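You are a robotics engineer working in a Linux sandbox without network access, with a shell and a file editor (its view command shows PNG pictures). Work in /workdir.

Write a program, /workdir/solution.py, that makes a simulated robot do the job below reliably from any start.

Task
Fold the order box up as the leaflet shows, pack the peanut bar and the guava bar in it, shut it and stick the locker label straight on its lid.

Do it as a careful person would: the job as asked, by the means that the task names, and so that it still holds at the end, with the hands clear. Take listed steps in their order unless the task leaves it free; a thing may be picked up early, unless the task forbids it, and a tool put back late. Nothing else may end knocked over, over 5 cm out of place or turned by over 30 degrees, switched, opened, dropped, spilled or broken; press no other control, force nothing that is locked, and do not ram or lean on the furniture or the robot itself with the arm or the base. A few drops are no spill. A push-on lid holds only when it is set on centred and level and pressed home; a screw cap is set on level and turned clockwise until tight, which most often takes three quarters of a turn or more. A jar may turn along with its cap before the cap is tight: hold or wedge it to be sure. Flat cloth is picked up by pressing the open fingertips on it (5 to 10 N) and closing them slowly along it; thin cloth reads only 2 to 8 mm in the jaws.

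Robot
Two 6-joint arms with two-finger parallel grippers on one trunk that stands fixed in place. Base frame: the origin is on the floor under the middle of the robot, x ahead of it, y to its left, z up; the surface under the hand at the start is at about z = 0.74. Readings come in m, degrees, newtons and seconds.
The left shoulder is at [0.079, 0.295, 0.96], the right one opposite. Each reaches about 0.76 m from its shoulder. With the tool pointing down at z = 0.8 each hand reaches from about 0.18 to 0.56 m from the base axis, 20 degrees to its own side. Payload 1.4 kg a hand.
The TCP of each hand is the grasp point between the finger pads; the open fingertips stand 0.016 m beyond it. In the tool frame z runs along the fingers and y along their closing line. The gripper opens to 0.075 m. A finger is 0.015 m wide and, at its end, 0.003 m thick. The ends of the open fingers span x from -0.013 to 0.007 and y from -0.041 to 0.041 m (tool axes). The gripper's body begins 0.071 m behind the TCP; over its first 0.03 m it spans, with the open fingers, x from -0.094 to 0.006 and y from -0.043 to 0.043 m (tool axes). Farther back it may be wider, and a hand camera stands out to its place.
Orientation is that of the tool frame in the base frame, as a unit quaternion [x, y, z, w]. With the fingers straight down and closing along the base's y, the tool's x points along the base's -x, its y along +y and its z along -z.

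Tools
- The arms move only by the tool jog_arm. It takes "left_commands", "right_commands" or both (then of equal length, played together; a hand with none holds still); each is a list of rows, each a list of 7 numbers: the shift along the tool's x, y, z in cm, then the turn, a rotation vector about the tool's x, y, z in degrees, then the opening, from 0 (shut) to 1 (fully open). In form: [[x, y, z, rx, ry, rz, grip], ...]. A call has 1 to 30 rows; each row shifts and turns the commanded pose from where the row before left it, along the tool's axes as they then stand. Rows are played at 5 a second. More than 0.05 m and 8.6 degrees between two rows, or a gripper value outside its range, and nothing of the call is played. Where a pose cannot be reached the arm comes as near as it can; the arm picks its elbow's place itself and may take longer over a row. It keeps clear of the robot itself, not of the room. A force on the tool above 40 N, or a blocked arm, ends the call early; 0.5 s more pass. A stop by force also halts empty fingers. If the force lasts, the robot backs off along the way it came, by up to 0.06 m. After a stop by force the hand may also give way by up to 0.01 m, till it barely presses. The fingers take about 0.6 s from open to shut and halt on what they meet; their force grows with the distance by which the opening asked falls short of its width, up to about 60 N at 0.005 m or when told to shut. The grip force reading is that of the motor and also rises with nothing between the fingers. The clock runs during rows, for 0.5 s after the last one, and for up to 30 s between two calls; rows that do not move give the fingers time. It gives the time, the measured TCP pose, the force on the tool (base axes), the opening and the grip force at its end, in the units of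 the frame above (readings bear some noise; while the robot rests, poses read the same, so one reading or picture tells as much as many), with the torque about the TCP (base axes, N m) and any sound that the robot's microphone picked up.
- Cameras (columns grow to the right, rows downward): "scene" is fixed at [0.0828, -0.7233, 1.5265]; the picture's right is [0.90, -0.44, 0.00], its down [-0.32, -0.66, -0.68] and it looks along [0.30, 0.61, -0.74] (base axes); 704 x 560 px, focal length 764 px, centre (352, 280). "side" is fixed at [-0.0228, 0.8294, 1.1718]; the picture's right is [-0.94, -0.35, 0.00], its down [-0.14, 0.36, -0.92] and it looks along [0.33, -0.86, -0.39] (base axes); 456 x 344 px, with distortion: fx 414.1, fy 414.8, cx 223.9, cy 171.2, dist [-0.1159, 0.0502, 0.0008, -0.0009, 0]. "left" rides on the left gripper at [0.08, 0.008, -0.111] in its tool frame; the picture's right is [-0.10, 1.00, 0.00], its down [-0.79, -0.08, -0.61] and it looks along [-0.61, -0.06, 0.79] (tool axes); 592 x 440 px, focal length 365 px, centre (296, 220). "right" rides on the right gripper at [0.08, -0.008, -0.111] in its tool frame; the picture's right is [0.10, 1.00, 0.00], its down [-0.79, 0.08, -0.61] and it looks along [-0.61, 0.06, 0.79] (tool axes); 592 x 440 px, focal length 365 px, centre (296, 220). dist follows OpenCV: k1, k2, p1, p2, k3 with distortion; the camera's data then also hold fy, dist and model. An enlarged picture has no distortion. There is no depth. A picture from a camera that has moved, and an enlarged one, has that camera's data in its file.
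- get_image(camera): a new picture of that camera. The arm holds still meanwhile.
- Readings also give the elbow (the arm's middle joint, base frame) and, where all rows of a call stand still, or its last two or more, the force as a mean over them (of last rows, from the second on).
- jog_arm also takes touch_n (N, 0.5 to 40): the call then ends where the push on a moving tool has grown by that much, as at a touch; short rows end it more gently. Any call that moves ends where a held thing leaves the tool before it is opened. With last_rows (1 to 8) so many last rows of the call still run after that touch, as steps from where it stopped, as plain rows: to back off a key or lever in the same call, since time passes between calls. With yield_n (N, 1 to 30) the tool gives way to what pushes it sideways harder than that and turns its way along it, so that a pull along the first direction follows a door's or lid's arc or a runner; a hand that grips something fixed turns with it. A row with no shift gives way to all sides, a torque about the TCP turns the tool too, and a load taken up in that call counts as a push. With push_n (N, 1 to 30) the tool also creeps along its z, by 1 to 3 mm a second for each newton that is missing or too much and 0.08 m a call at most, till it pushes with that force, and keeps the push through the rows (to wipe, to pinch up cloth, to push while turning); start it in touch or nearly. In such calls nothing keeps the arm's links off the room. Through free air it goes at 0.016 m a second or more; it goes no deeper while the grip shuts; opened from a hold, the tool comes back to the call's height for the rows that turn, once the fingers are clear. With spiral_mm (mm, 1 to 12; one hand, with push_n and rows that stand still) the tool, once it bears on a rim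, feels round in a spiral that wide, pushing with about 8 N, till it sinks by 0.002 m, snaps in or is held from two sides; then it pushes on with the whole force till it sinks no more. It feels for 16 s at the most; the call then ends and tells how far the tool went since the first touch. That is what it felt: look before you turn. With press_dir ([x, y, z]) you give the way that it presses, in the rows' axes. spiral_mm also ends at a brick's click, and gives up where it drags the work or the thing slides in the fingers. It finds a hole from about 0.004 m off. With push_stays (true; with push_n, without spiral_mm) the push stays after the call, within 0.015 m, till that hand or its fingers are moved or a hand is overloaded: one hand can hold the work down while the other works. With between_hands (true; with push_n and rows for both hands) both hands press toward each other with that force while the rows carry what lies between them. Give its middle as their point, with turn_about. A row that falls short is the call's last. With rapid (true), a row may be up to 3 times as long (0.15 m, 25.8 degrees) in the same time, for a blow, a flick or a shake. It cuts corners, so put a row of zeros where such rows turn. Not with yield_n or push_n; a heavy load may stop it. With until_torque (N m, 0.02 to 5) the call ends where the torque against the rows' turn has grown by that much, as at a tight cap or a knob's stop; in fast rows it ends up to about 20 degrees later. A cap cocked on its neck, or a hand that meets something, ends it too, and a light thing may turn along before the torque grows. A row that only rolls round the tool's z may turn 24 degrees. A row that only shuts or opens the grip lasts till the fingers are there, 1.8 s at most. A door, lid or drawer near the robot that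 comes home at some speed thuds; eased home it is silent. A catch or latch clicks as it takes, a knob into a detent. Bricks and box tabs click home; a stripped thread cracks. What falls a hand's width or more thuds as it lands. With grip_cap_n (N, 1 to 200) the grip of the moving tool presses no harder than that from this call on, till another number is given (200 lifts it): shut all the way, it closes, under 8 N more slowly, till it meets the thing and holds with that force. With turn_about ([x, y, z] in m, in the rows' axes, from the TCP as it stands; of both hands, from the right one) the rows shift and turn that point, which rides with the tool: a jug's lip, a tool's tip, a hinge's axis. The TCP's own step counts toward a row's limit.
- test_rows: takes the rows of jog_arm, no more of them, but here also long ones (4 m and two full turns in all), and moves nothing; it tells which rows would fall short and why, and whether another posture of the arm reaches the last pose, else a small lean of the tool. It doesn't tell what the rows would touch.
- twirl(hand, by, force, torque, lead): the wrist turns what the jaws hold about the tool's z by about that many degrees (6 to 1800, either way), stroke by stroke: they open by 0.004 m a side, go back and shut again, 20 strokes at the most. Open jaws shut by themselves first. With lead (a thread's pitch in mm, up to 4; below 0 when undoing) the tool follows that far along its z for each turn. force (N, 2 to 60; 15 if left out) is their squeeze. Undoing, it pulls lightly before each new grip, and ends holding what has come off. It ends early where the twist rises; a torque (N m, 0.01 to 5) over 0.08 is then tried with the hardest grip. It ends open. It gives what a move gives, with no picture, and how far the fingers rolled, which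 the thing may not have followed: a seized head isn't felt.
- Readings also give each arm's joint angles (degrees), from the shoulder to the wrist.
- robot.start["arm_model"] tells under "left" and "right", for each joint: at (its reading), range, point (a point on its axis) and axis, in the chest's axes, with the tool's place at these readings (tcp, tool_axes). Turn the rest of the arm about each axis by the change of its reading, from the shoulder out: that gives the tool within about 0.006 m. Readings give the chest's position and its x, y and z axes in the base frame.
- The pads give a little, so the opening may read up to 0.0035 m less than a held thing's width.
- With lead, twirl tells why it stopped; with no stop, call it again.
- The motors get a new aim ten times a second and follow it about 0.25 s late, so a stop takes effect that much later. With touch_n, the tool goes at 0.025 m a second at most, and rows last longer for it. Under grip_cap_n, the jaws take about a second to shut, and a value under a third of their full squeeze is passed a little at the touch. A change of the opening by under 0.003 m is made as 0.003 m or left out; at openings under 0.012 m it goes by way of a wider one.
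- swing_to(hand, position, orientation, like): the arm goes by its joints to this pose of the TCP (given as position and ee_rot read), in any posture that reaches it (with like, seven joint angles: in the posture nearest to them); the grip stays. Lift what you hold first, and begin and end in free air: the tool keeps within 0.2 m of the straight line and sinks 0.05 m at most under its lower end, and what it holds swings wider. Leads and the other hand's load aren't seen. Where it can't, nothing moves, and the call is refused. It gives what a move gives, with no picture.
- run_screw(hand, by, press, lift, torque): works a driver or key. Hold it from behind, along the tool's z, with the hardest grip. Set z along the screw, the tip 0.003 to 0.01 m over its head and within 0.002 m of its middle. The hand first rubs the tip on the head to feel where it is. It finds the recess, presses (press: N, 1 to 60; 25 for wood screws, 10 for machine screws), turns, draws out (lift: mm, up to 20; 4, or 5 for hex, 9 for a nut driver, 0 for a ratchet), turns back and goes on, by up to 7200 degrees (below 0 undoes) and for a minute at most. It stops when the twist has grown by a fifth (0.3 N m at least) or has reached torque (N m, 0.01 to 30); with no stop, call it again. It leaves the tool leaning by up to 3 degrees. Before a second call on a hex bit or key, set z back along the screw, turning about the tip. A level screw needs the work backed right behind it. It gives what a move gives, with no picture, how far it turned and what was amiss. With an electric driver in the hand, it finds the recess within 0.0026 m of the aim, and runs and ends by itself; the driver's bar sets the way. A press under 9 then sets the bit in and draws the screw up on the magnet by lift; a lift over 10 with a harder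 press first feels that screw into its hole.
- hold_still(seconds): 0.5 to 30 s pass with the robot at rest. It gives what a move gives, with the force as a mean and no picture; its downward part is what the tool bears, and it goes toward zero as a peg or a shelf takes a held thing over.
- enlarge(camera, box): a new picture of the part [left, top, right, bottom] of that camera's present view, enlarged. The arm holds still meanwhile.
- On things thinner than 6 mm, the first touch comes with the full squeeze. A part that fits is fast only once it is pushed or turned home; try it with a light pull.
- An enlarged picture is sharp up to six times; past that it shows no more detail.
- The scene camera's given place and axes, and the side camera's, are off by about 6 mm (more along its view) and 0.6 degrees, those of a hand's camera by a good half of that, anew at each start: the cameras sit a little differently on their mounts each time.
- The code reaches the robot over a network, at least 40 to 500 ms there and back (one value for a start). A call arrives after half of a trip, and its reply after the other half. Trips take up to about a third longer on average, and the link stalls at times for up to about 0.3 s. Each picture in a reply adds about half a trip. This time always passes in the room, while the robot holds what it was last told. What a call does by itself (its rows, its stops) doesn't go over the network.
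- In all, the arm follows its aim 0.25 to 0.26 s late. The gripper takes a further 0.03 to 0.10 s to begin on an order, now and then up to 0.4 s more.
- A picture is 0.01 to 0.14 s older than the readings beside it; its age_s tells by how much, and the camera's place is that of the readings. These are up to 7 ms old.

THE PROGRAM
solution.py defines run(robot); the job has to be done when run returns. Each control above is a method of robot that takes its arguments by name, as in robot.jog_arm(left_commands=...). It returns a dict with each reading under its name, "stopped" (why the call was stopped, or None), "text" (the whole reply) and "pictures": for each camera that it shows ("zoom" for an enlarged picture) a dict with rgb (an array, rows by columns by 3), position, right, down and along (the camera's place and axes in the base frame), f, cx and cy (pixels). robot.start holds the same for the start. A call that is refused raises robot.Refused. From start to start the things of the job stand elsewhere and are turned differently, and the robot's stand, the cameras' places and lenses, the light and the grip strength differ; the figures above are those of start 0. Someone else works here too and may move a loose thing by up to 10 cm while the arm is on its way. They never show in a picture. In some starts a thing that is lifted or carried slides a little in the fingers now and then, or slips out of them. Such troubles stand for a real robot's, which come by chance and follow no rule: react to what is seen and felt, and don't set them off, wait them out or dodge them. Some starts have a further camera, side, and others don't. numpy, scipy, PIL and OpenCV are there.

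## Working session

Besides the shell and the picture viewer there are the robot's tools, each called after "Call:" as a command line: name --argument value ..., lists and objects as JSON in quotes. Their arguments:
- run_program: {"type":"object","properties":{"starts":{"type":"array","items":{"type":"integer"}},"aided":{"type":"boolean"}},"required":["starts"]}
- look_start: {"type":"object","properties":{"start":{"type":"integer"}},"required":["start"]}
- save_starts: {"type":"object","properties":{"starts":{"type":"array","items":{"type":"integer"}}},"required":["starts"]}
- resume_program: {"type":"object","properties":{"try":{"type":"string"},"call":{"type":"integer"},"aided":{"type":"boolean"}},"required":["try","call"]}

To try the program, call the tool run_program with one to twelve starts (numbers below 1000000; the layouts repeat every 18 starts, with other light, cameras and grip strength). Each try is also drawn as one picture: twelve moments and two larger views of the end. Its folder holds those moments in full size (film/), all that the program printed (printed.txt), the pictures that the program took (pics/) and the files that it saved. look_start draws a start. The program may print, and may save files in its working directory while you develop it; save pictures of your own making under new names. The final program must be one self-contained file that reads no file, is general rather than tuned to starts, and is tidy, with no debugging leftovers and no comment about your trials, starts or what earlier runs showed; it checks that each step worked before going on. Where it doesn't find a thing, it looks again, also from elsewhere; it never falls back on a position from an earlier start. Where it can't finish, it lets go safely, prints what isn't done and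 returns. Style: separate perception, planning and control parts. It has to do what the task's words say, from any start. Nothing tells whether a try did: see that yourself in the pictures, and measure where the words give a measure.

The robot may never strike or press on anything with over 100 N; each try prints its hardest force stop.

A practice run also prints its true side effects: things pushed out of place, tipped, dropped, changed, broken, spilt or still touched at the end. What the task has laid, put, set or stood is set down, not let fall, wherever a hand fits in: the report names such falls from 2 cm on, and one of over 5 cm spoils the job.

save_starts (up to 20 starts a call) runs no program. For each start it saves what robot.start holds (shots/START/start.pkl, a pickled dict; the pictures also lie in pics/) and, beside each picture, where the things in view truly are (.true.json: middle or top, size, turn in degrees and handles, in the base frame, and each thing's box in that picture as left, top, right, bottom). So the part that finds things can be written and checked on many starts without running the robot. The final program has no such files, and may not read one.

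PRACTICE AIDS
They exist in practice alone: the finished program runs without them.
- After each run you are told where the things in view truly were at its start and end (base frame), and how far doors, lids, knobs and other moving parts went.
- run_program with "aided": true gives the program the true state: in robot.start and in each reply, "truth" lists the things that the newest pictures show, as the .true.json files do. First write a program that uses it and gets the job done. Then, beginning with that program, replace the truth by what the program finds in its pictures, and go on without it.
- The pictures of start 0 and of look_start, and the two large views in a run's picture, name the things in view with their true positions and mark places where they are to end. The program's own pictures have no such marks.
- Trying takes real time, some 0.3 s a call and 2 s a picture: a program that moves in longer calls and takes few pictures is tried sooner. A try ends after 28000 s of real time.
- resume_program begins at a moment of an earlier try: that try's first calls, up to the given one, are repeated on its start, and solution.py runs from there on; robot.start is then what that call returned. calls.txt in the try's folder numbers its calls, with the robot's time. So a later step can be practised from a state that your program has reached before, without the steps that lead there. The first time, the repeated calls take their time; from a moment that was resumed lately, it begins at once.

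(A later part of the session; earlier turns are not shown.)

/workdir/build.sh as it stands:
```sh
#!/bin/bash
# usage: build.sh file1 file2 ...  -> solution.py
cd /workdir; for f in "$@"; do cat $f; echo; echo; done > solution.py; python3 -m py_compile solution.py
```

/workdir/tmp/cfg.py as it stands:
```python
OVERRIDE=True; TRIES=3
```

```bash
cd /workdir && cat src/g2_eyes.py src/c3_things.py src/c0_world.py; cat sm.py
```

```text
def around(points, margin):
    return (np.reshape(points, (-1, 1, 3)) + margin * np.vstack([np.eye(3), -np.eye(3)])).reshape(-1, 3)


# Heading, lean and height of the left hand in the shots from which its arm is measured
SHOTS = [(-20, (10, 5), 0.17), (-90, (0, 0), 0.08), (-90, (-20, 25), 0.04), (-50, (20, 0), 0.03), (0, (-25, 0), 0.05),
         (10, (0, 35), 0.04), (60, (15, 20), 0.08), (80, (-10, 10), 0.03)]
SEARCHED = [np.array([x, y, TABLE]) for y in (0.35, 0.52, 0.1, -0.15, -0.35) for x in (0.35, 0.52)]


class Eyes:
    """Takes pictures and keeps what is known of the work place up to date."""

    def __init__(self, hands):
        self.hands, self.body, self.world = hands, hands.body, hands.world
        self.first = self.body.robot.start["pictures"]
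        self.fixed = {camera: np.eye(4) for camera in ("scene", "side") if camera in self.first}  # how each is misplaced
        self.white = {}

    def place(self, camera):
        if camera in SIDES:
            return self.body.arms[camera].tip @ self.body.arms[camera].model.mount
        return self.fixed[camera] @ camera_pose(self.first[camera])

    def view(self, camera, points=None):
        """A new view, enlarged to what it shows of these points."""
        first, size = self.first[camera], np.array(self.first[camera]["rgb"].shape[1::-1])
        low, high = 0 * size, size
        if points is not None:
            seen = apply(inv(self.place(camera)), points)
            pixels = np.clip([first["cx"], first["cy"]] + first["f"] * seen[:, :2] / np.maximum(seen[:, 2:], 0.001), 0, size)
            if np.ptp(pixels, axis=0).min() > 15:
                low, high = pixels.min(axis=0), pixels.max(axis=0)
        picture = self.body.call("enlarge", camera=camera, box=[int(a) for a in (*low, *high)])["pictures"]["zoom"]
        if camera not in self.white:
            self.white[camera] = table_colour(picture)
        robot = np.vstack([np.column_stack(arm_balls(arm.chain, arm.true_joints, arm.opening)) for arm in self.body.arms.values()])
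        return View(picture, self.place(camera), self.white[camera], (1.2, 0.4) if camera in SIDES else (0.2, 0.02), robot)

    def find_blank(self):
        """Finds the flat blank, and from it how the fixed cameras sit."""
        world = self.world
        for cameras in (["scene"], list(self.first)):
            views = [self.view(camera, around(WORK_AREA, 0.15)) for camera in cameras]
            fit = Fit(views[:1], search_box(views, world.angles, np.arange(-180, 180, 6)), world.angles)
            count, share = fit.refine((25, 16, 12, 8, 5, 3), 30, {}).support()
            if count > 80 and share > 0.45:
                break
        else:
            raise Failure("the flat box isn't seen")
        world.box = fit.box
        for camera in list(self.fixed):
            fit = self._shot(self.view(camera, around(world.corners(), 0.03)), (7, 0.7))
            if fit:
                self.fixed[camera] = fit.views[0].place @ inv(camera_pose(self.first[camera]))
            elif camera != "scene":
                del self.fixed[camera]

    def _shot(self, view, doubt):
        """The fit of a camera's place to the flat blank; None if too little of that is seen."""
        view.doubt = doubt
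        fit = Fit([view], self.world.box, self.world.angles).refine((40, 30, 22, 16, 11, 7, 5, 3, 2, 1.5, 1.5), 0.001, {})
        count, share = fit.support()
        return fit if count > 45 and share > 0.6 else None

    def measure_arms(self):
        """Learns the arms' errors from shots of the flat blank that each hand takes."""
        hands, world, shots = self.hands, self.world, {}
        for side in SIDES * 3:
            if side not in shots:
                taken = [shot for way in SHOTS for shot in self._take_shot(side, *way)]
                hands.park(side)
                if self.look(list(self.fixed)) < 0.0015 and len(taken) >= 5:
                    shots[side] = taken
        if len(shots) < 2:
            raise Failure("the hands' cameras don't show the flat box")
        shift, self.misfit = calibrate({side: arm.model for side, arm in hands.arms.items()}, shots, world.box)
        self.fixed = {camera: shift @ misplacement for camera, misplacement in self.fixed.items()}
        world.box = shift @ world.box
        for arm in hands.arms.values():
            arm.aim, arm.aimed_q = arm.tip, arm.q.copy()
        hands.park(*SIDES)

    def _take_shot(self, side, heading, lean, height):
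        arm, mirror, moves = self.body.arms[side], SIGN[side], []
        for ahead, aside, less in product((-0.05, -0.02, 0.01, 0.04), (0.0, 0.04, 0.08, 0.12), (0, 10, 25)):
            R = hand(mirror * (heading - less * np.sign(heading)), (lean[0], mirror * lean[1]))
            tip = pose(R, (self.world.box @ BLANK_MIDDLE)[:3, 3] + [ahead, mirror * aside, height])
            moves.append(Move(side, [Step(tip, WIDEST)], 3 * ahead - 5 * aside + less / 30))
        try:
            self.hands.travel(side, self.hands.planner.best(moves, ()).steps[0].tip, WIDEST)
        except Failure:
            return []
        fit = self._shot(self.view(side), (12, 4))
        return [(arm.q.copy(), arm.slip.copy(), fit)] if fit else []

    def survey(self):
        """Finds all that lies and stands round the box."""
        world = self.world
        views = [self.view(camera) for camera in ("scene", *SIDES)]
        world.table_edge = max(find_table_edge(view) for view in views)
        feet = (find_leaflet(view) for view in in_turn(views, map(self.view, self._from_above(list(SEARCHED)))))
        world.leaflet = next((foot for foot in feet if foot is not None), None)
        world.label = self.locate("label", world.label)
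        for name in BARS:
            world.bars[name] = self.locate(name, world.bars.get(name))
        self.hands.park(*SIDES)

    def _from_above(self, places):
        """Takes a hand to look down on each place of a list, which may grow meanwhile, and names its camera."""
        for _ in range(14):
            if places:
                place, ways = places.pop(0), product(SIDES, range(-90, 91, 30), leans(0, 20, 35, 50))
                moves = [Move(side, [Step(pose(hand(heading, lean), place) @ pose(p=(0.03, 0, -0.19)), WIDEST)],
                              np.hypot(*lean) / 40 + self.hands.planner.random.random() / 2) for side, heading, lean in ways]
                try:
                    move = self.hands.planner.best(moves, (), limit=3.0)
                    self.hands.approach(move)
                except Failure:
                    continue
                yield move.side

    def spot(self, camera, name, near=None, height=None, glimpses=None):
        """The pose of a bar or the label as one camera shows it, or None. Where only a part of it shows, that is a glimpse."""
        height = height or LOOKS[name][2]
        found = None if near is None else fit_thing(self.view(camera, around(near[:3, 3], 0.08)), name, height)
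        if found is None:
            for place, _ in patches(self.view(camera), name, height)[:1]:
                found = fit_thing(self.view(camera, around(place[:3, 3], 0.09)), name, height)
                if glimpses is not None:
                    glimpses.insert(0, place[:3, 3])
        if name in BARS and near is not None and found is not None and found[:3, 0] @ near[:3, 0] < 0:
            found = slid(found, (0, 0, 180))
        return found

    def locate(self, name, near=None, first=()):
        places = ([] if near is None else [near[:3, 3]]) + SEARCHED[::-1 if name == "label" else 1]
        for camera in in_turn(first, self.fixed, self._from_above(places)):
            found = self.spot(camera, name, near, glimpses=places)
            if found is not None:
                return found
        raise Failure("the %s isn't seen" % name)

    def is_in_box(self, name):
        middle = self.world.box[:3, 3]
        for camera in in_turn(SIDES, self.fixed, self._from_above([middle])):
            for place, _ in patches(self.view(camera, around(middle, 0.12)), name, TABLE + CARD + BAR[2])[:1]:
                if (np.abs((inv(self.world.box) @ place)[:2, 3]) < (0.05, 0.078)).all():
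                    return True
        return False

    def look(self, cameras=None, reach=8):
        """Measures the box and its creases, and tells how far it has moved."""
        world = self.world
        cameras, doubtful = cameras or [*self.fixed, *SIDES], [name for name in NAMES if name in world.worked - world.fast]
        fit = fit_box([self.view(camera, around(world.corners(), 0.04)) for camera in cameras], world.box, world.angles, doubtful, world.fast, reach)
        if fit.support()[1] < 0.55:
            views = [self.view(camera, around(world.corners(), 0.12)) for camera in cameras]
            box = search_box(views, world.angles, yaw_of(world.box) + np.arange(-42, 43, 6))
            other = fit_box(views, box, world.angles, doubtful, world.fast, 20)
            fit = other if other.support()[1] > fit.support()[1] + 0.05 else fit
            if fit.support()[1] < 0.3:
                raise Failure("the box isn't seen")
        distance = apart(fit.box, world.box)
        world.box, world.angles, world.worked = fit.box, fit.angles, set()
        return distance
def grid(xs, ys, z):
    return np.stack(np.broadcast_arrays(xs[:, None], ys, z), axis=-1)


WORK_AREA = grid(np.arange(0.15, 0.65, 0.012), np.arange(-0.33, 0.33, 0.012), TABLE).reshape(-1, 1, 3)


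def table_colour(picture):
    view = View(picture, camera_pose(picture), 1.0)
    colours = view.sample(view.project(WORK_AREA))[:, 0]
    colours = colours[colours[:, 2] > 0.8 * np.percentile(colours[colours[:, 2] > 1, 2], 90)]
    return np.median(colours, axis=0)


def search_box(views, angles, yaws):
    """The pose in which the box, folded as it is, has card inside its edges and none outside."""
    frames, edges = np.array(list(panel_frames(angles).values()))[EDGE_PANEL], EDGES
    rims = [np.einsum("nij,nj->ni", frames[:, :3, :3], edges[:, :3] + by * edges[:, 3:6]) + frames[:, :3, 3] for by in (-0.011, 0.011)]
    scores = 0.0
    for view in views:
        inner, outer = (rim[edges[:, 6] > 0][::6] for rim in rims)
        mask = np.maximum(is_card(view.image), 0.5 * (view.image[..., 1] < 0.4)).astype(np.float32) - 0.5
        scores += np.array([sum(sign * view.sample(view.project(WORK_AREA + rim @ rot(Z, yaw).T), mask).sum(axis=1)
                                for sign, rim in ((2, inner), (-1, outer))) for yaw in yaws])
    turn, spot = np.unravel_index(scores.argmax(), scores.shape)
    return pose(rot(Z, yaws[turn]), WORK_AREA[spot, 0] + Z * CARD / 2)


def is_yellow(warm, red):
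    return (warm - red > 0.58) & (red > 0.12)


def is_red(warm, red):
    return (red > 0.4) & (warm - red < 0.3 * red)


def is_lime(warm, red):
    return (warm - red > 0.5) & (red < 0.03)


# What is looked for: colour, size and height of the middle. Of the label it is the strip along its far edge.
LOOKS = {"peanut bar": (is_yellow, BAR, TABLE + BAR[2] / 2),
         "guava bar": (is_red, BAR, TABLE + BAR[2] / 2),
         "label": (is_lime, np.array([0.0105, 0.076, 0.0]), TABLE + FEEDER[2] + 0.0005)}
STRIP_TO_LABEL = pose(p=(-0.0178, 0.0, 0.0))


def patches(view, name, height):
    """The patches of a thing's colour that lie over the table, largest first: where each is, and its outline."""
    mask = LOOKS[name][0](*tints(view.image)) & (view.image[..., 0] > 0.15)
    bridge = int(0.007 * view.f / np.linalg.norm(view.place[:3, 3] - WORK_AREA.mean(axis=0))) * 2 + 3
    mask = cv2.morphologyEx(cv2.medianBlur(mask.astype(np.uint8), 3), cv2.MORPH_CLOSE, np.ones((bridge, bridge), np.uint8))
    found = []
    for outline in cv2.findContours(mask, cv2.RETR_EXTERNAL, cv2.CHAIN_APPROX_SIMPLE)[0]:
        ray = view.place[:3, :3] @ np.r_[((outline.min(axis=0) + outline.max(axis=0))[0] / 2 - view.centre) / view.f, 1]
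        depth = (height - view.place[2, 3]) / ray[2]
        place, area = view.place[:3, 3] + depth * ray, cv2.contourArea(outline) * (depth / view.f) ** 2
        if depth > 0 and 0.1 < place[0] < 0.82 and abs(place[1]) < 0.72 and 5e-5 < area < 0.01:
            found.append((area, pose(p=place), outline[:, 0]))
    return [entry[1:] for entry in sorted(found, key=lambda entry: -entry[0])]


def fit_thing(view, name, height):
    """The pose of a thing that lies level with its middle at this height; None if the view doesn't show it whole."""
    corners = np.array(list(product((-0.5, 0.5), repeat=3))) * LOOKS[name][1]
    ways = np.array([cos(np.arange(0, 360, 3)), sin(np.arange(0, 360, 3))])
    for start, outline in patches(view, name, height)[:3]:
        extent, pixel = (outline @ ways).max(axis=0), (inv(view.place) @ start)[2, 3] / view.f / MM

        def misses(values):
            return ((view.project(apply(slid(start, values), corners)) @ ways).max(axis=0) - extent) * pixel - values[3]

        best = min((least_squares(misses, [0, 0, yaw, 0], loss="soft_l1", f_scale=0.7, max_nfev=25) for yaw in (-60, 1, 60)),
                   key=lambda result: result.cost)
        if np.percentile(np.abs(best.fun), 90) < 2.2 and abs(best.x[3]) < 2 + 2 * pixel:
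            return slid(start, [*best.x[:2], wrap(best.x[2], 180)]) @ (STRIP_TO_LABEL if name == "label" else np.eye(4))
    return None


def find_table_edge(view):
    """The x of the table's front edge, or that of the robot's shelf if the view shows no edge before it."""
    eye, xs = view.place[:3, 3], np.arange(0.13, 0.37, 0.002)
    colours = view.sample(view.project(grid(xs, np.arange(-0.4, 0.45, 0.005), TABLE)))
    bare = ((np.abs(tints(colours)[0]) < 0.15) & (colours[..., 1] > 0.5))[5:] & (colours[:-5, :, 1] > 0.01)
    sharp = np.abs(np.log(colours[5:] / colours[:-5])).max(axis=2) > 0.12
    hidden = SHELF_FRONT + max(0.0, SHELF_FRONT - eye[0]) * (SHELF_TOP - TABLE) / (eye[2] - SHELF_TOP)
    edges = xs[2:-3][((bare & sharp).sum(axis=1) > 12 + 0.65 * bare.sum(axis=1)) & (xs[2:-3] > hidden + 0.02)]
    return edges.max(initial=SHELF_FRONT) - 0.004


def find_leaflet(view):
    """The pose of the middle of the leaflet's foot, the nearest long dark line on the table; None if there is none."""
    spots, feet = grid(np.arange(-0.2, 0.25, 0.002), np.arange(-0.44, 0.44, 0.002), 0.0), []
    for yaw in np.arange(-30, 30, 1.0):
        frame = pose(rot(Z, yaw), (0.7, 0.05, TABLE))
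        colours = cv2.blur(view.sample(view.project(apply(frame, spots))), (9, 1))
        shade = np.log(colours[..., 1])
        dark = (np.minimum(shade[:-10], shade[10:]) - shade[6:-4] > 0.025) & (colours[6:-4, :, 1] > 0.01)
        share = cv2.blur((dark & ~is_card(colours[6:-4])).astype(np.float32), (191, 1), borderType=cv2.BORDER_CONSTANT)
        feet += [(row.max(), frame @ pose(p=spots[i + 6, int(np.median(np.flatnonzero(row > row.max() - 0.01)))]))
                 for i, row in enumerate(share) if row.max() > 0.65]
    nearest = min((foot[0, 3] for _, foot in feet), default=0)
    return max((entry for entry in feet if entry[1][0, 3] < nearest + 0.03), key=lambda entry: entry[0], default=(0, None))[1]
# ----------------------------------------------------------------------------------------------
# The work place
# ----------------------------------------------------------------------------------------------

BARS = ("peanut bar", "guava bar")
BAR = np.array([0.085, 0.052, 0.017])
FEEDER = np.array([0.143, 0.12, 0.075])  # with the label that stands out from it
SHELF_FRONT, SHELF_TOP = 0.15, 0.894  # both arms stand on this shelf


class Failure(Exception):
    """A step that didn't work or can't be made."""


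@dataclass
class Block:
    frame: np.ndarray
    half: np.ndarray
    berth: float = 0.025  # the room that an arm should leave to it
    weight: float = 4.0

    def gaps(self, balls):
        local = np.abs(apply(inv(self.frame).astype(np.float32), balls[0])) - np.float32(self.half)
        x, y, z = np.moveaxis(local, -1, 0)
        outside = np.sqrt(np.maximum(x, 0) ** 2 + np.maximum(y, 0) ** 2 + np.maximum(z, 0) ** 2)
        return outside + np.minimum(np.maximum(np.maximum(x, y), z), 0) - balls[1]


class World:
    """What is known of the work place."""

    crease_strength = 0.9  # N m for each metre of crease

    def __init__(self):
        self.box = None
        self.angles = dict.fromkeys(PANELS, 0.0)
        self.worked = set()  # the creases that have been bent since they were last seen
        self.fast = set()  # and those that can't move any more
        self.bars = {}  # the poses of those that aren't packed
        self.carried = None
        self.label = None  # its pose on the feeder, with x toward the feeder
        self.leaflet = None
        self.table_edge = None

    def blocks(self):
        """The things that stand in an arm's way, apart from the box."""
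        blocks = {name: Block(bar, BAR / 2, 0.012, 2.0) for name, bar in self.bars.items() if name != self.carried}
        if self.label is not None:
            blocks["feeder"] = Block(self.label @ pose(p=(0.048, 0, -FEEDER[2] / 2)), FEEDER / 2)
        if self.leaflet is not None:
            blocks["leaflet"] = Block(self.leaflet @ pose(rot(Y, 20)) @ pose(p=(0.05, 0, 0.14)), np.array([0.05, 0.23, 0.15]))
        return blocks

    def frames(self, **moved):
        return panel_frames({**self.angles, **moved}, self.box)

    def corners(self):
        return np.vstack([apply(frame, PANELS[name].outline) for name, frame in self.frames().items()])
# compact log: python3 sm.py 088 [from_stage to_stage] [starts..]
import sys,glob,re
run=sys.argv[1]; a,b=(int(sys.argv[2]),int(sys.argv[3])) if len(sys.argv)>3 else (99,99); S=sys.argv[4:]
for d in sorted(glob.glob(f'/workdir/runs/{run}_start*'),key=lambda d:int(d.split('start')[1])):
    s=d.split('start')[1]
    if S and s not in S: continue
    st=0; o=[]
    for l in open(d+'/log.txt'):
        n,t,x=l.rstrip().split(' ',2); x=x.strip()
        if x.startswith('=='):
            st=int(x.split()[1])
            if a<=st<=b: o.append(f'[{st}]')
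        elif x.startswith(('FAIL','EXC')):
            x=re.sub(r'a move ended early: |\(the readings.*|the force on the tool passed its |; the commanded.*','',x); o.append(f'**{st}@{n} '+(x[:400] if x.startswith('EXC') and 'Failure' not in x else 'EXC' if x.startswith('EXC') else x.split(' [')[0][5:80]))
        elif x.startswith(('DONE','end real','STOPPED','FINAL')): o.append(x.replace('end real',t+' real'))
        elif a<=st<=b:
            if x.startswith('look'): x=x[9:].strip() if float(x[5:9])>.6 else x
            elif x.startswith('#'): x=re.sub(r' \(.*?\) c',' c',x); x=re.sub(r' +',' ',x.split('| hold')[0][1:].strip()); x=f'#{n} '+x
            elif x.startswith('>>'): x=x[3:].split(';')[0][:60]
            if x: o.append(x)
    print(f'S{s}:','; '.join(o))
```

```bash
cd /workdir && cat dev/b_harness.py dev/a_util.py dev/c_replay.py bd.sh; ls runs/088_start0 | head -40
```

```text
ROBOT=None; RESUME=None; OVERRIDE=False; STOP=None; DEVTRIES=None; WATCH={}
class D: pass
def dev_init():
    global V; V=D(); V.n=0; V.t=0; V.fresh=0; V.truth={}; V.G=None; V.looks=[]; V.pics=[]; V.places={}; V.shown={}; V.stage=0; V.tb=None
def log(*a):
    t=re.sub(r'np\.(float|int)\d+\(([^)]*)\)',r'\2',' '.join(map(str,a))).replace('array','')
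    if DRY: OUT.append(t)
    else: open('log.txt','a').write(f'{V.n} {V.t:.0f}s {t}\n')
OUT=[]
def note(r):
    for t in r.get('truth') or []: V.truth[t['name']]=dict(t,n=V.n)
    V.t=r.get('t',V.t)
def patch(cls,name):
    old=getattr(cls,name)
    def deco(f): setattr(cls,name,lambda *a,**k:f(old,*a,**k))
    return deco
@patch(Body,'call')
def _(old,s,name,**kw):
    V.n+=1
    if DRY:
        for a in s.arms.values(): a.q=a.aimed_q.copy(); a.opening=a.aimed_opening
        V.t+=.7+.2*len(kw.get('left_commands') or kw.get('right_commands') or [])+kw.get('seconds',0)
        return dict(stopped=None,text='')
    if name not in('get_image','enlarge'): V.fresh=V.n
    r=old(s,name,**kw); note(r)
    if name=='enlarge': p=r['pictures']['zoom']; V.pics.append((V.n,kw['camera'],p['f'],p['cx'],p['cy']))
    elif 'left_position' in r:
        for l in r['text'].split('\n'):
            if l and not l.startswith(('t:','left_','right_','chest','left joints','right joints','stops so')): log('  >>',l[:110])
    return r
def fresh(n): return V.truth.get(n,{'n':-1})['n']>=V.fresh
def truebox(w):
    T=V.truth
    if not fresh('order box'): return None,0
    b=T['order box']; a=b['yaw']+90; c=np.array(b['centre']); A=[];Bq=[]; tip=np.degrees(np.arcsin(np.clip((c[2]-.7415)/.0565,0,1))) if b['tilt']>2 and V.stage<=3 else 0.
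    if tip and b['tilt']<40: tip=b['tilt']
    f=lambda u:.0565+(u-.0565)*cos(tip)
    if w.box is not None: a0=yawof(w.box); a=a0+wrap(a-a0,180)
    for n,p in (('left outer wall',(0,.0932)),('right outer wall',(0,-.0932)),('front wall',(-.0565,0)),('back wall',(.0565,0))):
        if fresh('order box '+n): A.append(p); Bq.append(T['order box '+n]['pivot'][:2])
    A=np.array(A+[(0,0.)]);A[:,0]=f(A[:,0]);Bq=np.array(Bq+[c[:2]])
    if len(A)>3:
        a0,b0=A-A.mean(0),Bq-Bq.mean(0); a2=np.degrees(np.arctan2((a0[:,0]*b0[:,1]-a0[:,1]*b0[:,0]).sum(),(a0*b0).sum())); a+=np.clip(wrap(a2-a),-.5,.5)
    R=rot(Z,a); return pose(R,[*(Bq-A@R[:2,:2].T).mean(0),.7415]),tip
def trueangles(w):
    B,tip=truebox(w); A={k:V.truth['order box '+v]['now'] for k,v in TN.items() if fresh('order box '+v)}
    if B is not None: A['bottom']=tip
    if 'back' in A: A['back']-=tip
    return B,A
def truething(n):
    t=V.truth.get({'label':'locker label'}.get(n,n))
    return None if not t else (np.eye(4) if V.G is None else V.G)@pose(rot(Z,t['yaw']+90),t['centre'])
dpose=lambda A,B,p=360:rr([*((A-B)[:2,3]*1e3),wrap(yawof(A)-yawof(B),p)],1)
bstr=lambda B:f'{B[0,3]*1e3:.0f},{B[1,3]*1e3:.0f},{yawof(B):.1f}'
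@patch(Eyes,'view')
def _(old,s,camera,*a,**k):
    v=old(s,camera,*a,**k); v.rec=dict(pic=V.pics[-1],run=os.path.basename(os.getcwd()),place=v.place,white=s.white[camera],doubt=v.doubt); V.places[V.n]=v.place; V.views.append(v) if hasattr(V,'views') else 0; return v
@patch(Fit,'support')
def _(old,s,*a):
    r=old(s,*a)
    if not a and 'V' in globals(): V.sup=r
    return r
@patch(Eyes,'look')
def _(old,s,*a,**k):
    w=s.world
    if DRY: w.worked=set(); return 0.
    rec=dict(box=w.box,angles=dict(w.angles),worked=set(w.worked),k=k,stage=V.stage,arms={x:(m.true_joints,m.opening,m.model.values) for x,m in s.body.arms.items()}); V.views=[]; err=None; t0=time.process_time()
    try: d=old(s,*a,**k)
    except Failure as e: err=e; d=0.
    B,A=trueangles(w); rec.update(n=V.n,views=[v.rec for v in V.views],est=(w.box,dict(w.angles))); del V.views; t=''; bad=False
    if B is not None and V.G is not None:
        B=V.G@B; bad=apart(B,w.box)>.005; t=f' E{dpose(w.box,B)}'*int(apart(B,w.box)>.0025); tl=V.truth['order box']['tilt']; t+=f' TILT{tl}'*(tl>1)
    rec['true']=(B if V.G is not None else None,A); V.looks.append(rec)
    for n in NAMES:
        e=w.angles[n]; x=A.get(n); wrong=x is not None and abs(e-x)>(12 if n.endswith(('top','inner')) else 5)
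        if wrong or abs((e if x is None else x)-V.shown.get(n,0))>(1.5 if n in('front','back') else 2.5): t+=f' {ab(n)}={e:.0f}?' if x is None else f' {ab(n)}={x:.0f}'+f'(!{e:.0f})'*int(wrong); V.shown[n]=e if x is None else x
        if wrong and OVERRIDE: w.angles[n]=x
    if V.tb is None or apart(V.tb,w.box)>.002: t=' box '+bstr(w.box)+t; V.tb=w.box
    if t or V.sup[1]<.55: log(f'   look {V.sup[1]:.2f}{t}')
    if OVERRIDE and (bad or err) and B is not None: w.box=B; w.worked=set(); return apart(B,rec['box'])
    if err: raise err
    return d
@patch(Eyes,'spot')
def _(old,s,camera,name,near=None,*a,**k):
    if DRY: return near
    r=old(s,camera,name,near,*a,**k); T=truething(name)
    if r is None or T is None or V.G is not None and (V.stage or np.linalg.norm((r-T)[:2,3])>.003): log('   spot',camera,name,'None' if r is None else bstr(r)+('' if T is None else ' E'+dpose(r,T,180)))
    return r
@patch(Eyes,'is_in_box')
def _(old,s,n):
    if DRY: return True
    r=old(s,n); t=V.truth[n]; log('   in box',r,rr(apply(inv(s.world.box)@V.G,t['centre'])*1e3),'yaw %.0f'%wrap(t['yaw']+90-yawof(s.world.box),180),'tilt',t['tilt']); return r
@patch(Eyes,'measure_arms')
def _(old,s):
    old(s); s.view('scene',around(s.world.box[:3,3],.1)) if V.truth else 0; B=truebox(s.world)[0]
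    if B is not None: V.G=s.world.box@inv(B)
    log('   cal %.2f'%s.misfit,*(rr(a.model.values[3,:5],1) for a in s.body.arms.values()),'G',dpose(s.world.box,B) if B is not None else '')
@patch(Eyes,'_take_shot')
def _(old,s,*a):
    r=old(s,*a)
    if not r: log('   shot failed',a,rr(V.sup,2))
    return r
@patch(Eyes,'survey')
def _(old,s):
    old(s); w=s.world; log('   edge %.3f'%w.table_edge,'leaflet',None if w.leaflet is None else bstr(w.leaflet))
def explain(P,m,touched=(),other=None):
    ch=P.arms[m.side].chain; q=ch.inverse(np.array([s.tip for s in m.steps])); o={}; op=np.array([s.opening for s in m.steps])
    for i,s in enumerate(m.steps):
        g,b=P.gaps(arm_balls(ch,q[i],s.opening),s,touched)
        for n in g:
            if g[n]<b[n].berth*.5: o[ab(n)]=min(o.get(ab(n),(99,0)),(int(g[n]*1e3),i))
    if other:
        a=P.arms[other.side]; g=ball_gaps(arm_balls(ch,q,op),arm_balls(a.chain,a.chain.inverse(other.steps[-1].tip),other.steps[-1].opening))
        if g.min()<.022: o['ARM']=(int(g.min()*1e3),int(g.argmin()))
    g=P.own_room(m.side,q,op,np.array([s.push for s in m.steps]))
    if g.min()<.015: o['OWN']=(int(g.min()*1e3),int(g.argmin()))
    mg=joint_margin(P.as_read(m.side,q)).min()
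    return f'{m.side[0].upper()} {m.note} c{m.cost:.1f} '+' '.join(f'{k}:{v[0]}@{v[1]}' for k,v in o.items())+f' margin{mg:.0f}'*int(mg<8)
def why(P,moves,n=2):
    o=[]
    for m in moves:
        ch=P.arms[m.side].chain; q=ch.inverse(np.array([s.tip for s in m.steps])); j=joint_margin(P.as_read(m.side,q)); sh=np.nan_to_num(P.own_room(m.side,q,np.array([s.opening for s in m.steps]),np.array([s.push for s in m.steps])),nan=1)
        o.append((min(j.min(),sh.min()*1e3-8),m.side,m.note,'step',int(j.argmin()),rr(q[j.argmin()]),'own',int(sh.argmin()),int(sh.min()*1e3)))
    for e in sorted(o,key=lambda e:-e[0])[:n]: log('  why %.0f'%e[0],*e[1:])
def caller():
    f=sys._getframe(3); w=f.f_locals.get('ways'); return getattr(getattr(w,'func',w),'__name__',f.f_code.co_name)
@patch(Planner,'best')
def _(old,s,moves,touched,*a,**k):
    c=caller()
    if c[0]=='_' or c=='withdraw': return old(s,moves,touched,*a,**k)
    try: m=old(s,moves,touched,*a,**k)
    except Failure:
        if c!='can_pack': why(s,moves)
        raise
    if c!='can_pack': log(' #',c,explain(s,m,touched))
    return m
@patch(Planner,'best_beside')
def _(old,s,moves,touched,other):
    m=old(s,moves,touched,other); log(' #  beside',explain(s,m,touched)); return m
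@patch(Planner,'best_with_hold')
def _(old,s,moves,touched,holds):
    if caller()=='first_place_cost': return old(s,moves,touched,holds)
    try: m,h=old(s,moves,touched,holds)
    except Failure: why(s,moves); raise
    log(' #',caller(),explain(s,m,touched,h),'| hold','same' if JOB.hands.has_hold(h) else explain(s,replace(h,steps=h.steps[-1:]),h.pinches)); return m,h
@patch(Planner,'way')
def _(old,s,side,*a,**k):
    r=old(s,side,*a,**k)
    if r[1]>4: log('   WAY',side,'%.1f'%r[1],sys._getframe(3).f_code.co_name)
    return r
@patch(Hands,'lead')
def _(old,s,side,steps):
    W=WATCH.get(V.stage)
    if DRY or not W or len(steps)<W.get('min',8): return old(s,side,steps)
    for i,st in enumerate(steps):
        old(s,side,[st]); a=s.arms[side]
        for c in W.get('cams',['scene']): JOB.eyes.view(c,around(a.tip[:3,3],W.get('r',.07)) if c not in SIDES else None)
        B,A=trueangles(s.world)
        log(f'     {i}',' '.join(f'{ab(n)}={A[n]:.0f}' for n in W['names'] if n in A),'tip',rr(apply(inv(s.world.box),a.tip[:3,3])*1e3),'e',rr((a.tip-a.aim)[:3,3]*1e3),'f',rr(a.exerted(),1),'o%.0f'%(a.opening*1e3),'' if B is None else 'B'+dpose(V.G@B,s.world.box)+' t%d'%V.truth['order box']['tilt'])
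class Pk(pickle.Pickler):
    def persistent_id(s,o):
        if isinstance(o,type) and globals().get(o.__name__) is o and o.__module__==Body.__module__: return o.__name__
        if o is ROBOT: return 'ROBOT'
class Uk(pickle.Unpickler):
    def persistent_load(s,i): return globals()[i]
def logged(act):
    def f():
        try: act()
        except Failure as e: log('  FAIL',e,[x.name for x in traceback.extract_tb(e.__traceback__) if x.name not in('f','_','<lambda>','expect')]); raise
    return f
def stages_loop(job):
    global TRIES
    st=job.stages()
    while V.stage<len(st) and V.stage!=STOP:
        what,act,done=st[V.stage]
        if not DRY: L,V.looks=V.looks,[]; Pk(open(f'ck_{V.stage}.pkl','wb')).dump((job,V)); V.looks=L
        log(f'== {V.stage} {what}'+('' if DRY else f' (real {time.time()-T0:.0f} cpu {time.process_time():.0f})'))
        job.attempt(what,logged(act),done); V.stage+=1
def final():
    for c in JOB.eyes.fixed: JOB.eyes.view(c,around(JOB.world.box[:3,3]+.04*Z,.12))
    B,A=trueangles(JOB.world); L=V.truth['locker label']
    return 'label '+rr(apply(inv(B),L['centre'])*1e3)+' yaw %.0f tilt %d'%(wrap(L['yaw']+90-yawof(B),180),L['tilt'])+''.join(f' {ab(n)}={A[n]:.0f}' for n in A if abs(A[n]-90)>2.5 and n!='bottom')
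def run(robot):
    global ROBOT,JOB,V,T0; ROBOT=robot; dev_init(); T0=time.time()
    try:
        if RESUME: JOB,V=Uk(open(glob.glob(f'/workdir/runs/{RESUME[0]}_*/ck_{RESUME[1]}.pkl')[0],'rb')).load()
        else: note(robot.start); JOB=Job(robot)
        globals().get('main',stages_loop)(JOB); log('DONE' if STOP is None else 'STOPPED')
    except Exception as e: log('EXC',repr(e),[(f.name,f.lineno) for f in traceback.extract_tb(e.__traceback__) if f.name not in('f','_','<lambda>')][2:])
    if V.stage>18 and V.G is not None: log('FINAL',final())
    log(f'end real {time.time()-T0:.0f} cpu {time.process_time():.0f} pics {len(V.pics)}'); pickle.dump(dict(looks=V.looks,pics=V.pics,places=V.places),open('looks.pkl','wb'))
def dry(S,show=True,edge=None):
    global JOB,expect,ROBOT; dev_init(); OUT.clear(); ROBOT=R=D(); R.start=pickle.load(open(f'/workdir/shots/{S}/start.pkl','rb')); R.Refused=KeyError
    job=JOB=Job(R); w=job.world; V.truth={k:dict(v,n=0) for k,v in start_truth(S).items()}; w.box=truebox(w)[0]
    w.bars={n:truething(n) for n in BARS}; w.label=truething('label'); w.table_edge,w.leaflet=pickle.load(open('/workdir/tmp/lay.pkl','rb'))[S]
    job.surveyed=True; V.stage=1; expect=lambda c,o:None; job.hands.park(*SIDES)
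    try: stages_loop(job)
    except Failure as e: log('EXC',e)
    log('t=%.0f calls %d'%(V.t,V.n))
    if show: print('\n'.join(OUT))
import pickle, time, os, sys, traceback, glob, json
np.set_printoptions(precision=3,suppress=True,linewidth=200)
DRY=False
TN={'front':'front wall','back':'back wall','lid':'lid','tuck':'tuck flap'}
for _k in SIDES: TN.update({_k+' front ear':_k+' front ear',_k+' back ear':_k+' back ear',_k+' wing':_k+' lid wing',_k+' outer':_k+' outer wall',_k+' top':_k+' wall top',_k+' inner':_k+' inner wall'})
ab=lambda k:''.join(w[0] for w in k.split()) if ' ' in k else k
rr=lambda v,n=0:','.join(f'{x:.{n}f}' for x in np.ravel(v))
yawof=lambda B:np.degrees(np.arctan2(B[1,0],B[0,0]))
FLAT0=dict.fromkeys(PANELS,0.)
def start_truth(S):
    o={}
    for f in glob.glob(f'/workdir/shots/{S%18}/pics/*.true.json'):
        T=json.load(open(f)); o.update({t['name']:t for t in (T if isinstance(T,list) else T['things'])})
    return o
def overlay(view,frames=None,seen=None,col=(0,255,0),im=None):
    if im is None: im=np.ascontiguousarray(np.clip(view.image*200,0,255).astype(np.uint8)[...,::-1])
    for n,q in PANELS.items() if frames else ():
        P=apply(frames[n],q.outline)
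        if apply(inv(view.place),P)[:,2].min()>0.01: cv2.polylines(im,[np.round(view.project(P)*8).astype(np.int32)],True,col,1,cv2.LINE_AA,3)
    if seen is not None:
        for uv,f,c in zip(view.project(seen.points+seen.across*(seen.offset*seen.found*MM)[:,None]),seen.found,seen.covered): cv2.circle(im,tuple(np.round(np.clip(uv,-99,999)*8).astype(int).tolist()),10,(0,255,0) if f else (255,128,0) if c else (0,0,255),-1,cv2.LINE_AA,3)
    return im
def montage(ims,tags=None,n=None,W=None):
    n=n or (min(3,len(ims)) if len(ims)!=4 else 2); W=W or min(700,1400//n); H=W*3//4; o=np.zeros((H*-(-len(ims)//n),W*n,3),np.uint8)
    for i,im in enumerate(ims):
        f=min(W/im.shape[1],H/im.shape[0]); im=cv2.resize(im,None,fx=f,fy=f,interpolation=cv2.INTER_AREA)[:H,:W].copy()
        if tags: cv2.putText(im,str(tags[i]),(4,16),0,.5,(0,255,255),1)
        o[i//n*H:i//n*H+im.shape[0],i%n*W:i%n*W+im.shape[1]]=im
    cv2.imwrite('/workdir/tmp/m.png',o)
DBG=[]
def load_looks(pat):
    out=[]
    for d in sorted(x for p in pat.split() for x in glob.glob(f'/workdir/runs/{p}*')):
        if not os.path.exists(d+'/looks.pkl'): continue
        P=pickle.load(open(d+'/looks.pkl','rb')); files=sorted(glob.glob(d+'/pics/*_zoom.json'),key=lambda f:int(os.path.basename(f).split('_')[0]))
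        m={p[0]:f for p,f in zip(P['pics'][::-1],files[::-1])}
        for r in P['looks']:
            r['id']=os.path.basename(d).replace('start','')+':%d'%r['n']
            for v in r['views']: v['file']=m.get(v['pic'][0])
            if all(v['file'] for v in r['views']): out.append(r)
    return out
def rec_balls(r):
    B=[arm_balls(Chain(s,nudge(v[3])),q,o) for s,(q,o,v) in r['arms'].items()]
    return np.vstack([np.column_stack(b) for b in B])
def rec_views(r,skip=()):
    o=[]
    for v in r['views']:
        n,cam,f,cx,cy=v['pic']
        if cam in skip: continue
        w=View(dict(rgb=cv2.imread(v['file'][:-5]+'.png')[...,::-1],f=f,cx=cx,cy=cy),v['place'],v['white'],v['doubt'],rec_balls(r)); w.cam=cam; o.append(w)
    return o
def pic(run,n):
    d=glob.glob(f'/workdir/runs/{run.replace("_","_start")}')[0]; P=pickle.load(open(d+'/looks.pkl','rb')); files=sorted(glob.glob(d+'/pics/*_zoom.png'),key=lambda f:int(os.path.basename(f).split('_')[0]))
    (n,cam,f,cx,cy),fn=min(zip(P['pics'][::-1],files[::-1]),key=lambda e:abs(e[0][0]-n)); J=json.load(open(fn[:-4]+'.json'))
    white=[v['white'] for r in P['looks'] for v in r['views'] if v['pic'][1]==cam][0]
    v=View(dict(rgb=cv2.imread(fn)[...,::-1],f=f,cx=cx,cy=cy),P.get('places',{}).get(n,camera_pose(J)),white); v.cam=cam; v.tag=f'{run}:{n}{cam}'; return v
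def show(*spec,n=None,W=None):
    vs=[pic(r,k) for r,ks in zip(spec[::2],spec[1::2]) for k in ks]; montage([overlay(v) for v in vs],[v.tag for v in vs],n,W); return vs
#!/bin/bash
# dev build: bd.sh "OVERRIDE=True; RESUME=('085',3); STOP=5" [extra.py]
cd /workdir; echo "$1" > tmp/cfg.py; ./build.sh src/*.py dev/*.py tmp/cfg.py $2
python3 - <<P
import glob,re
exec(open('tmp/cfg.py').read())
if 'RESUME' in dir():
    d=glob.glob(f'runs/{RESUME[0]}_*')[0]; print(d[5:],[l.split()[0] for l in open(d+'/log.txt') if f'== {RESUME[1]} ' in l])
P
calls.txt
ck_0.pkl
ck_1.pkl
ck_10.pkl
ck_11.pkl
ck_12.pkl
ck_13.pkl
ck_14.pkl
ck_15.pkl
ck_16.pkl
ck_17.pkl
ck_18.pkl
ck_19.pkl
ck_2.pkl
ck_3.pkl
ck_4.pkl
ck_5.pkl
ck_6.pkl
ck_7.pkl
ck_8.pkl
ck_9.pkl
film
film.png
log.txt
looks.pkl
pics
printed.txt
solution.py
```

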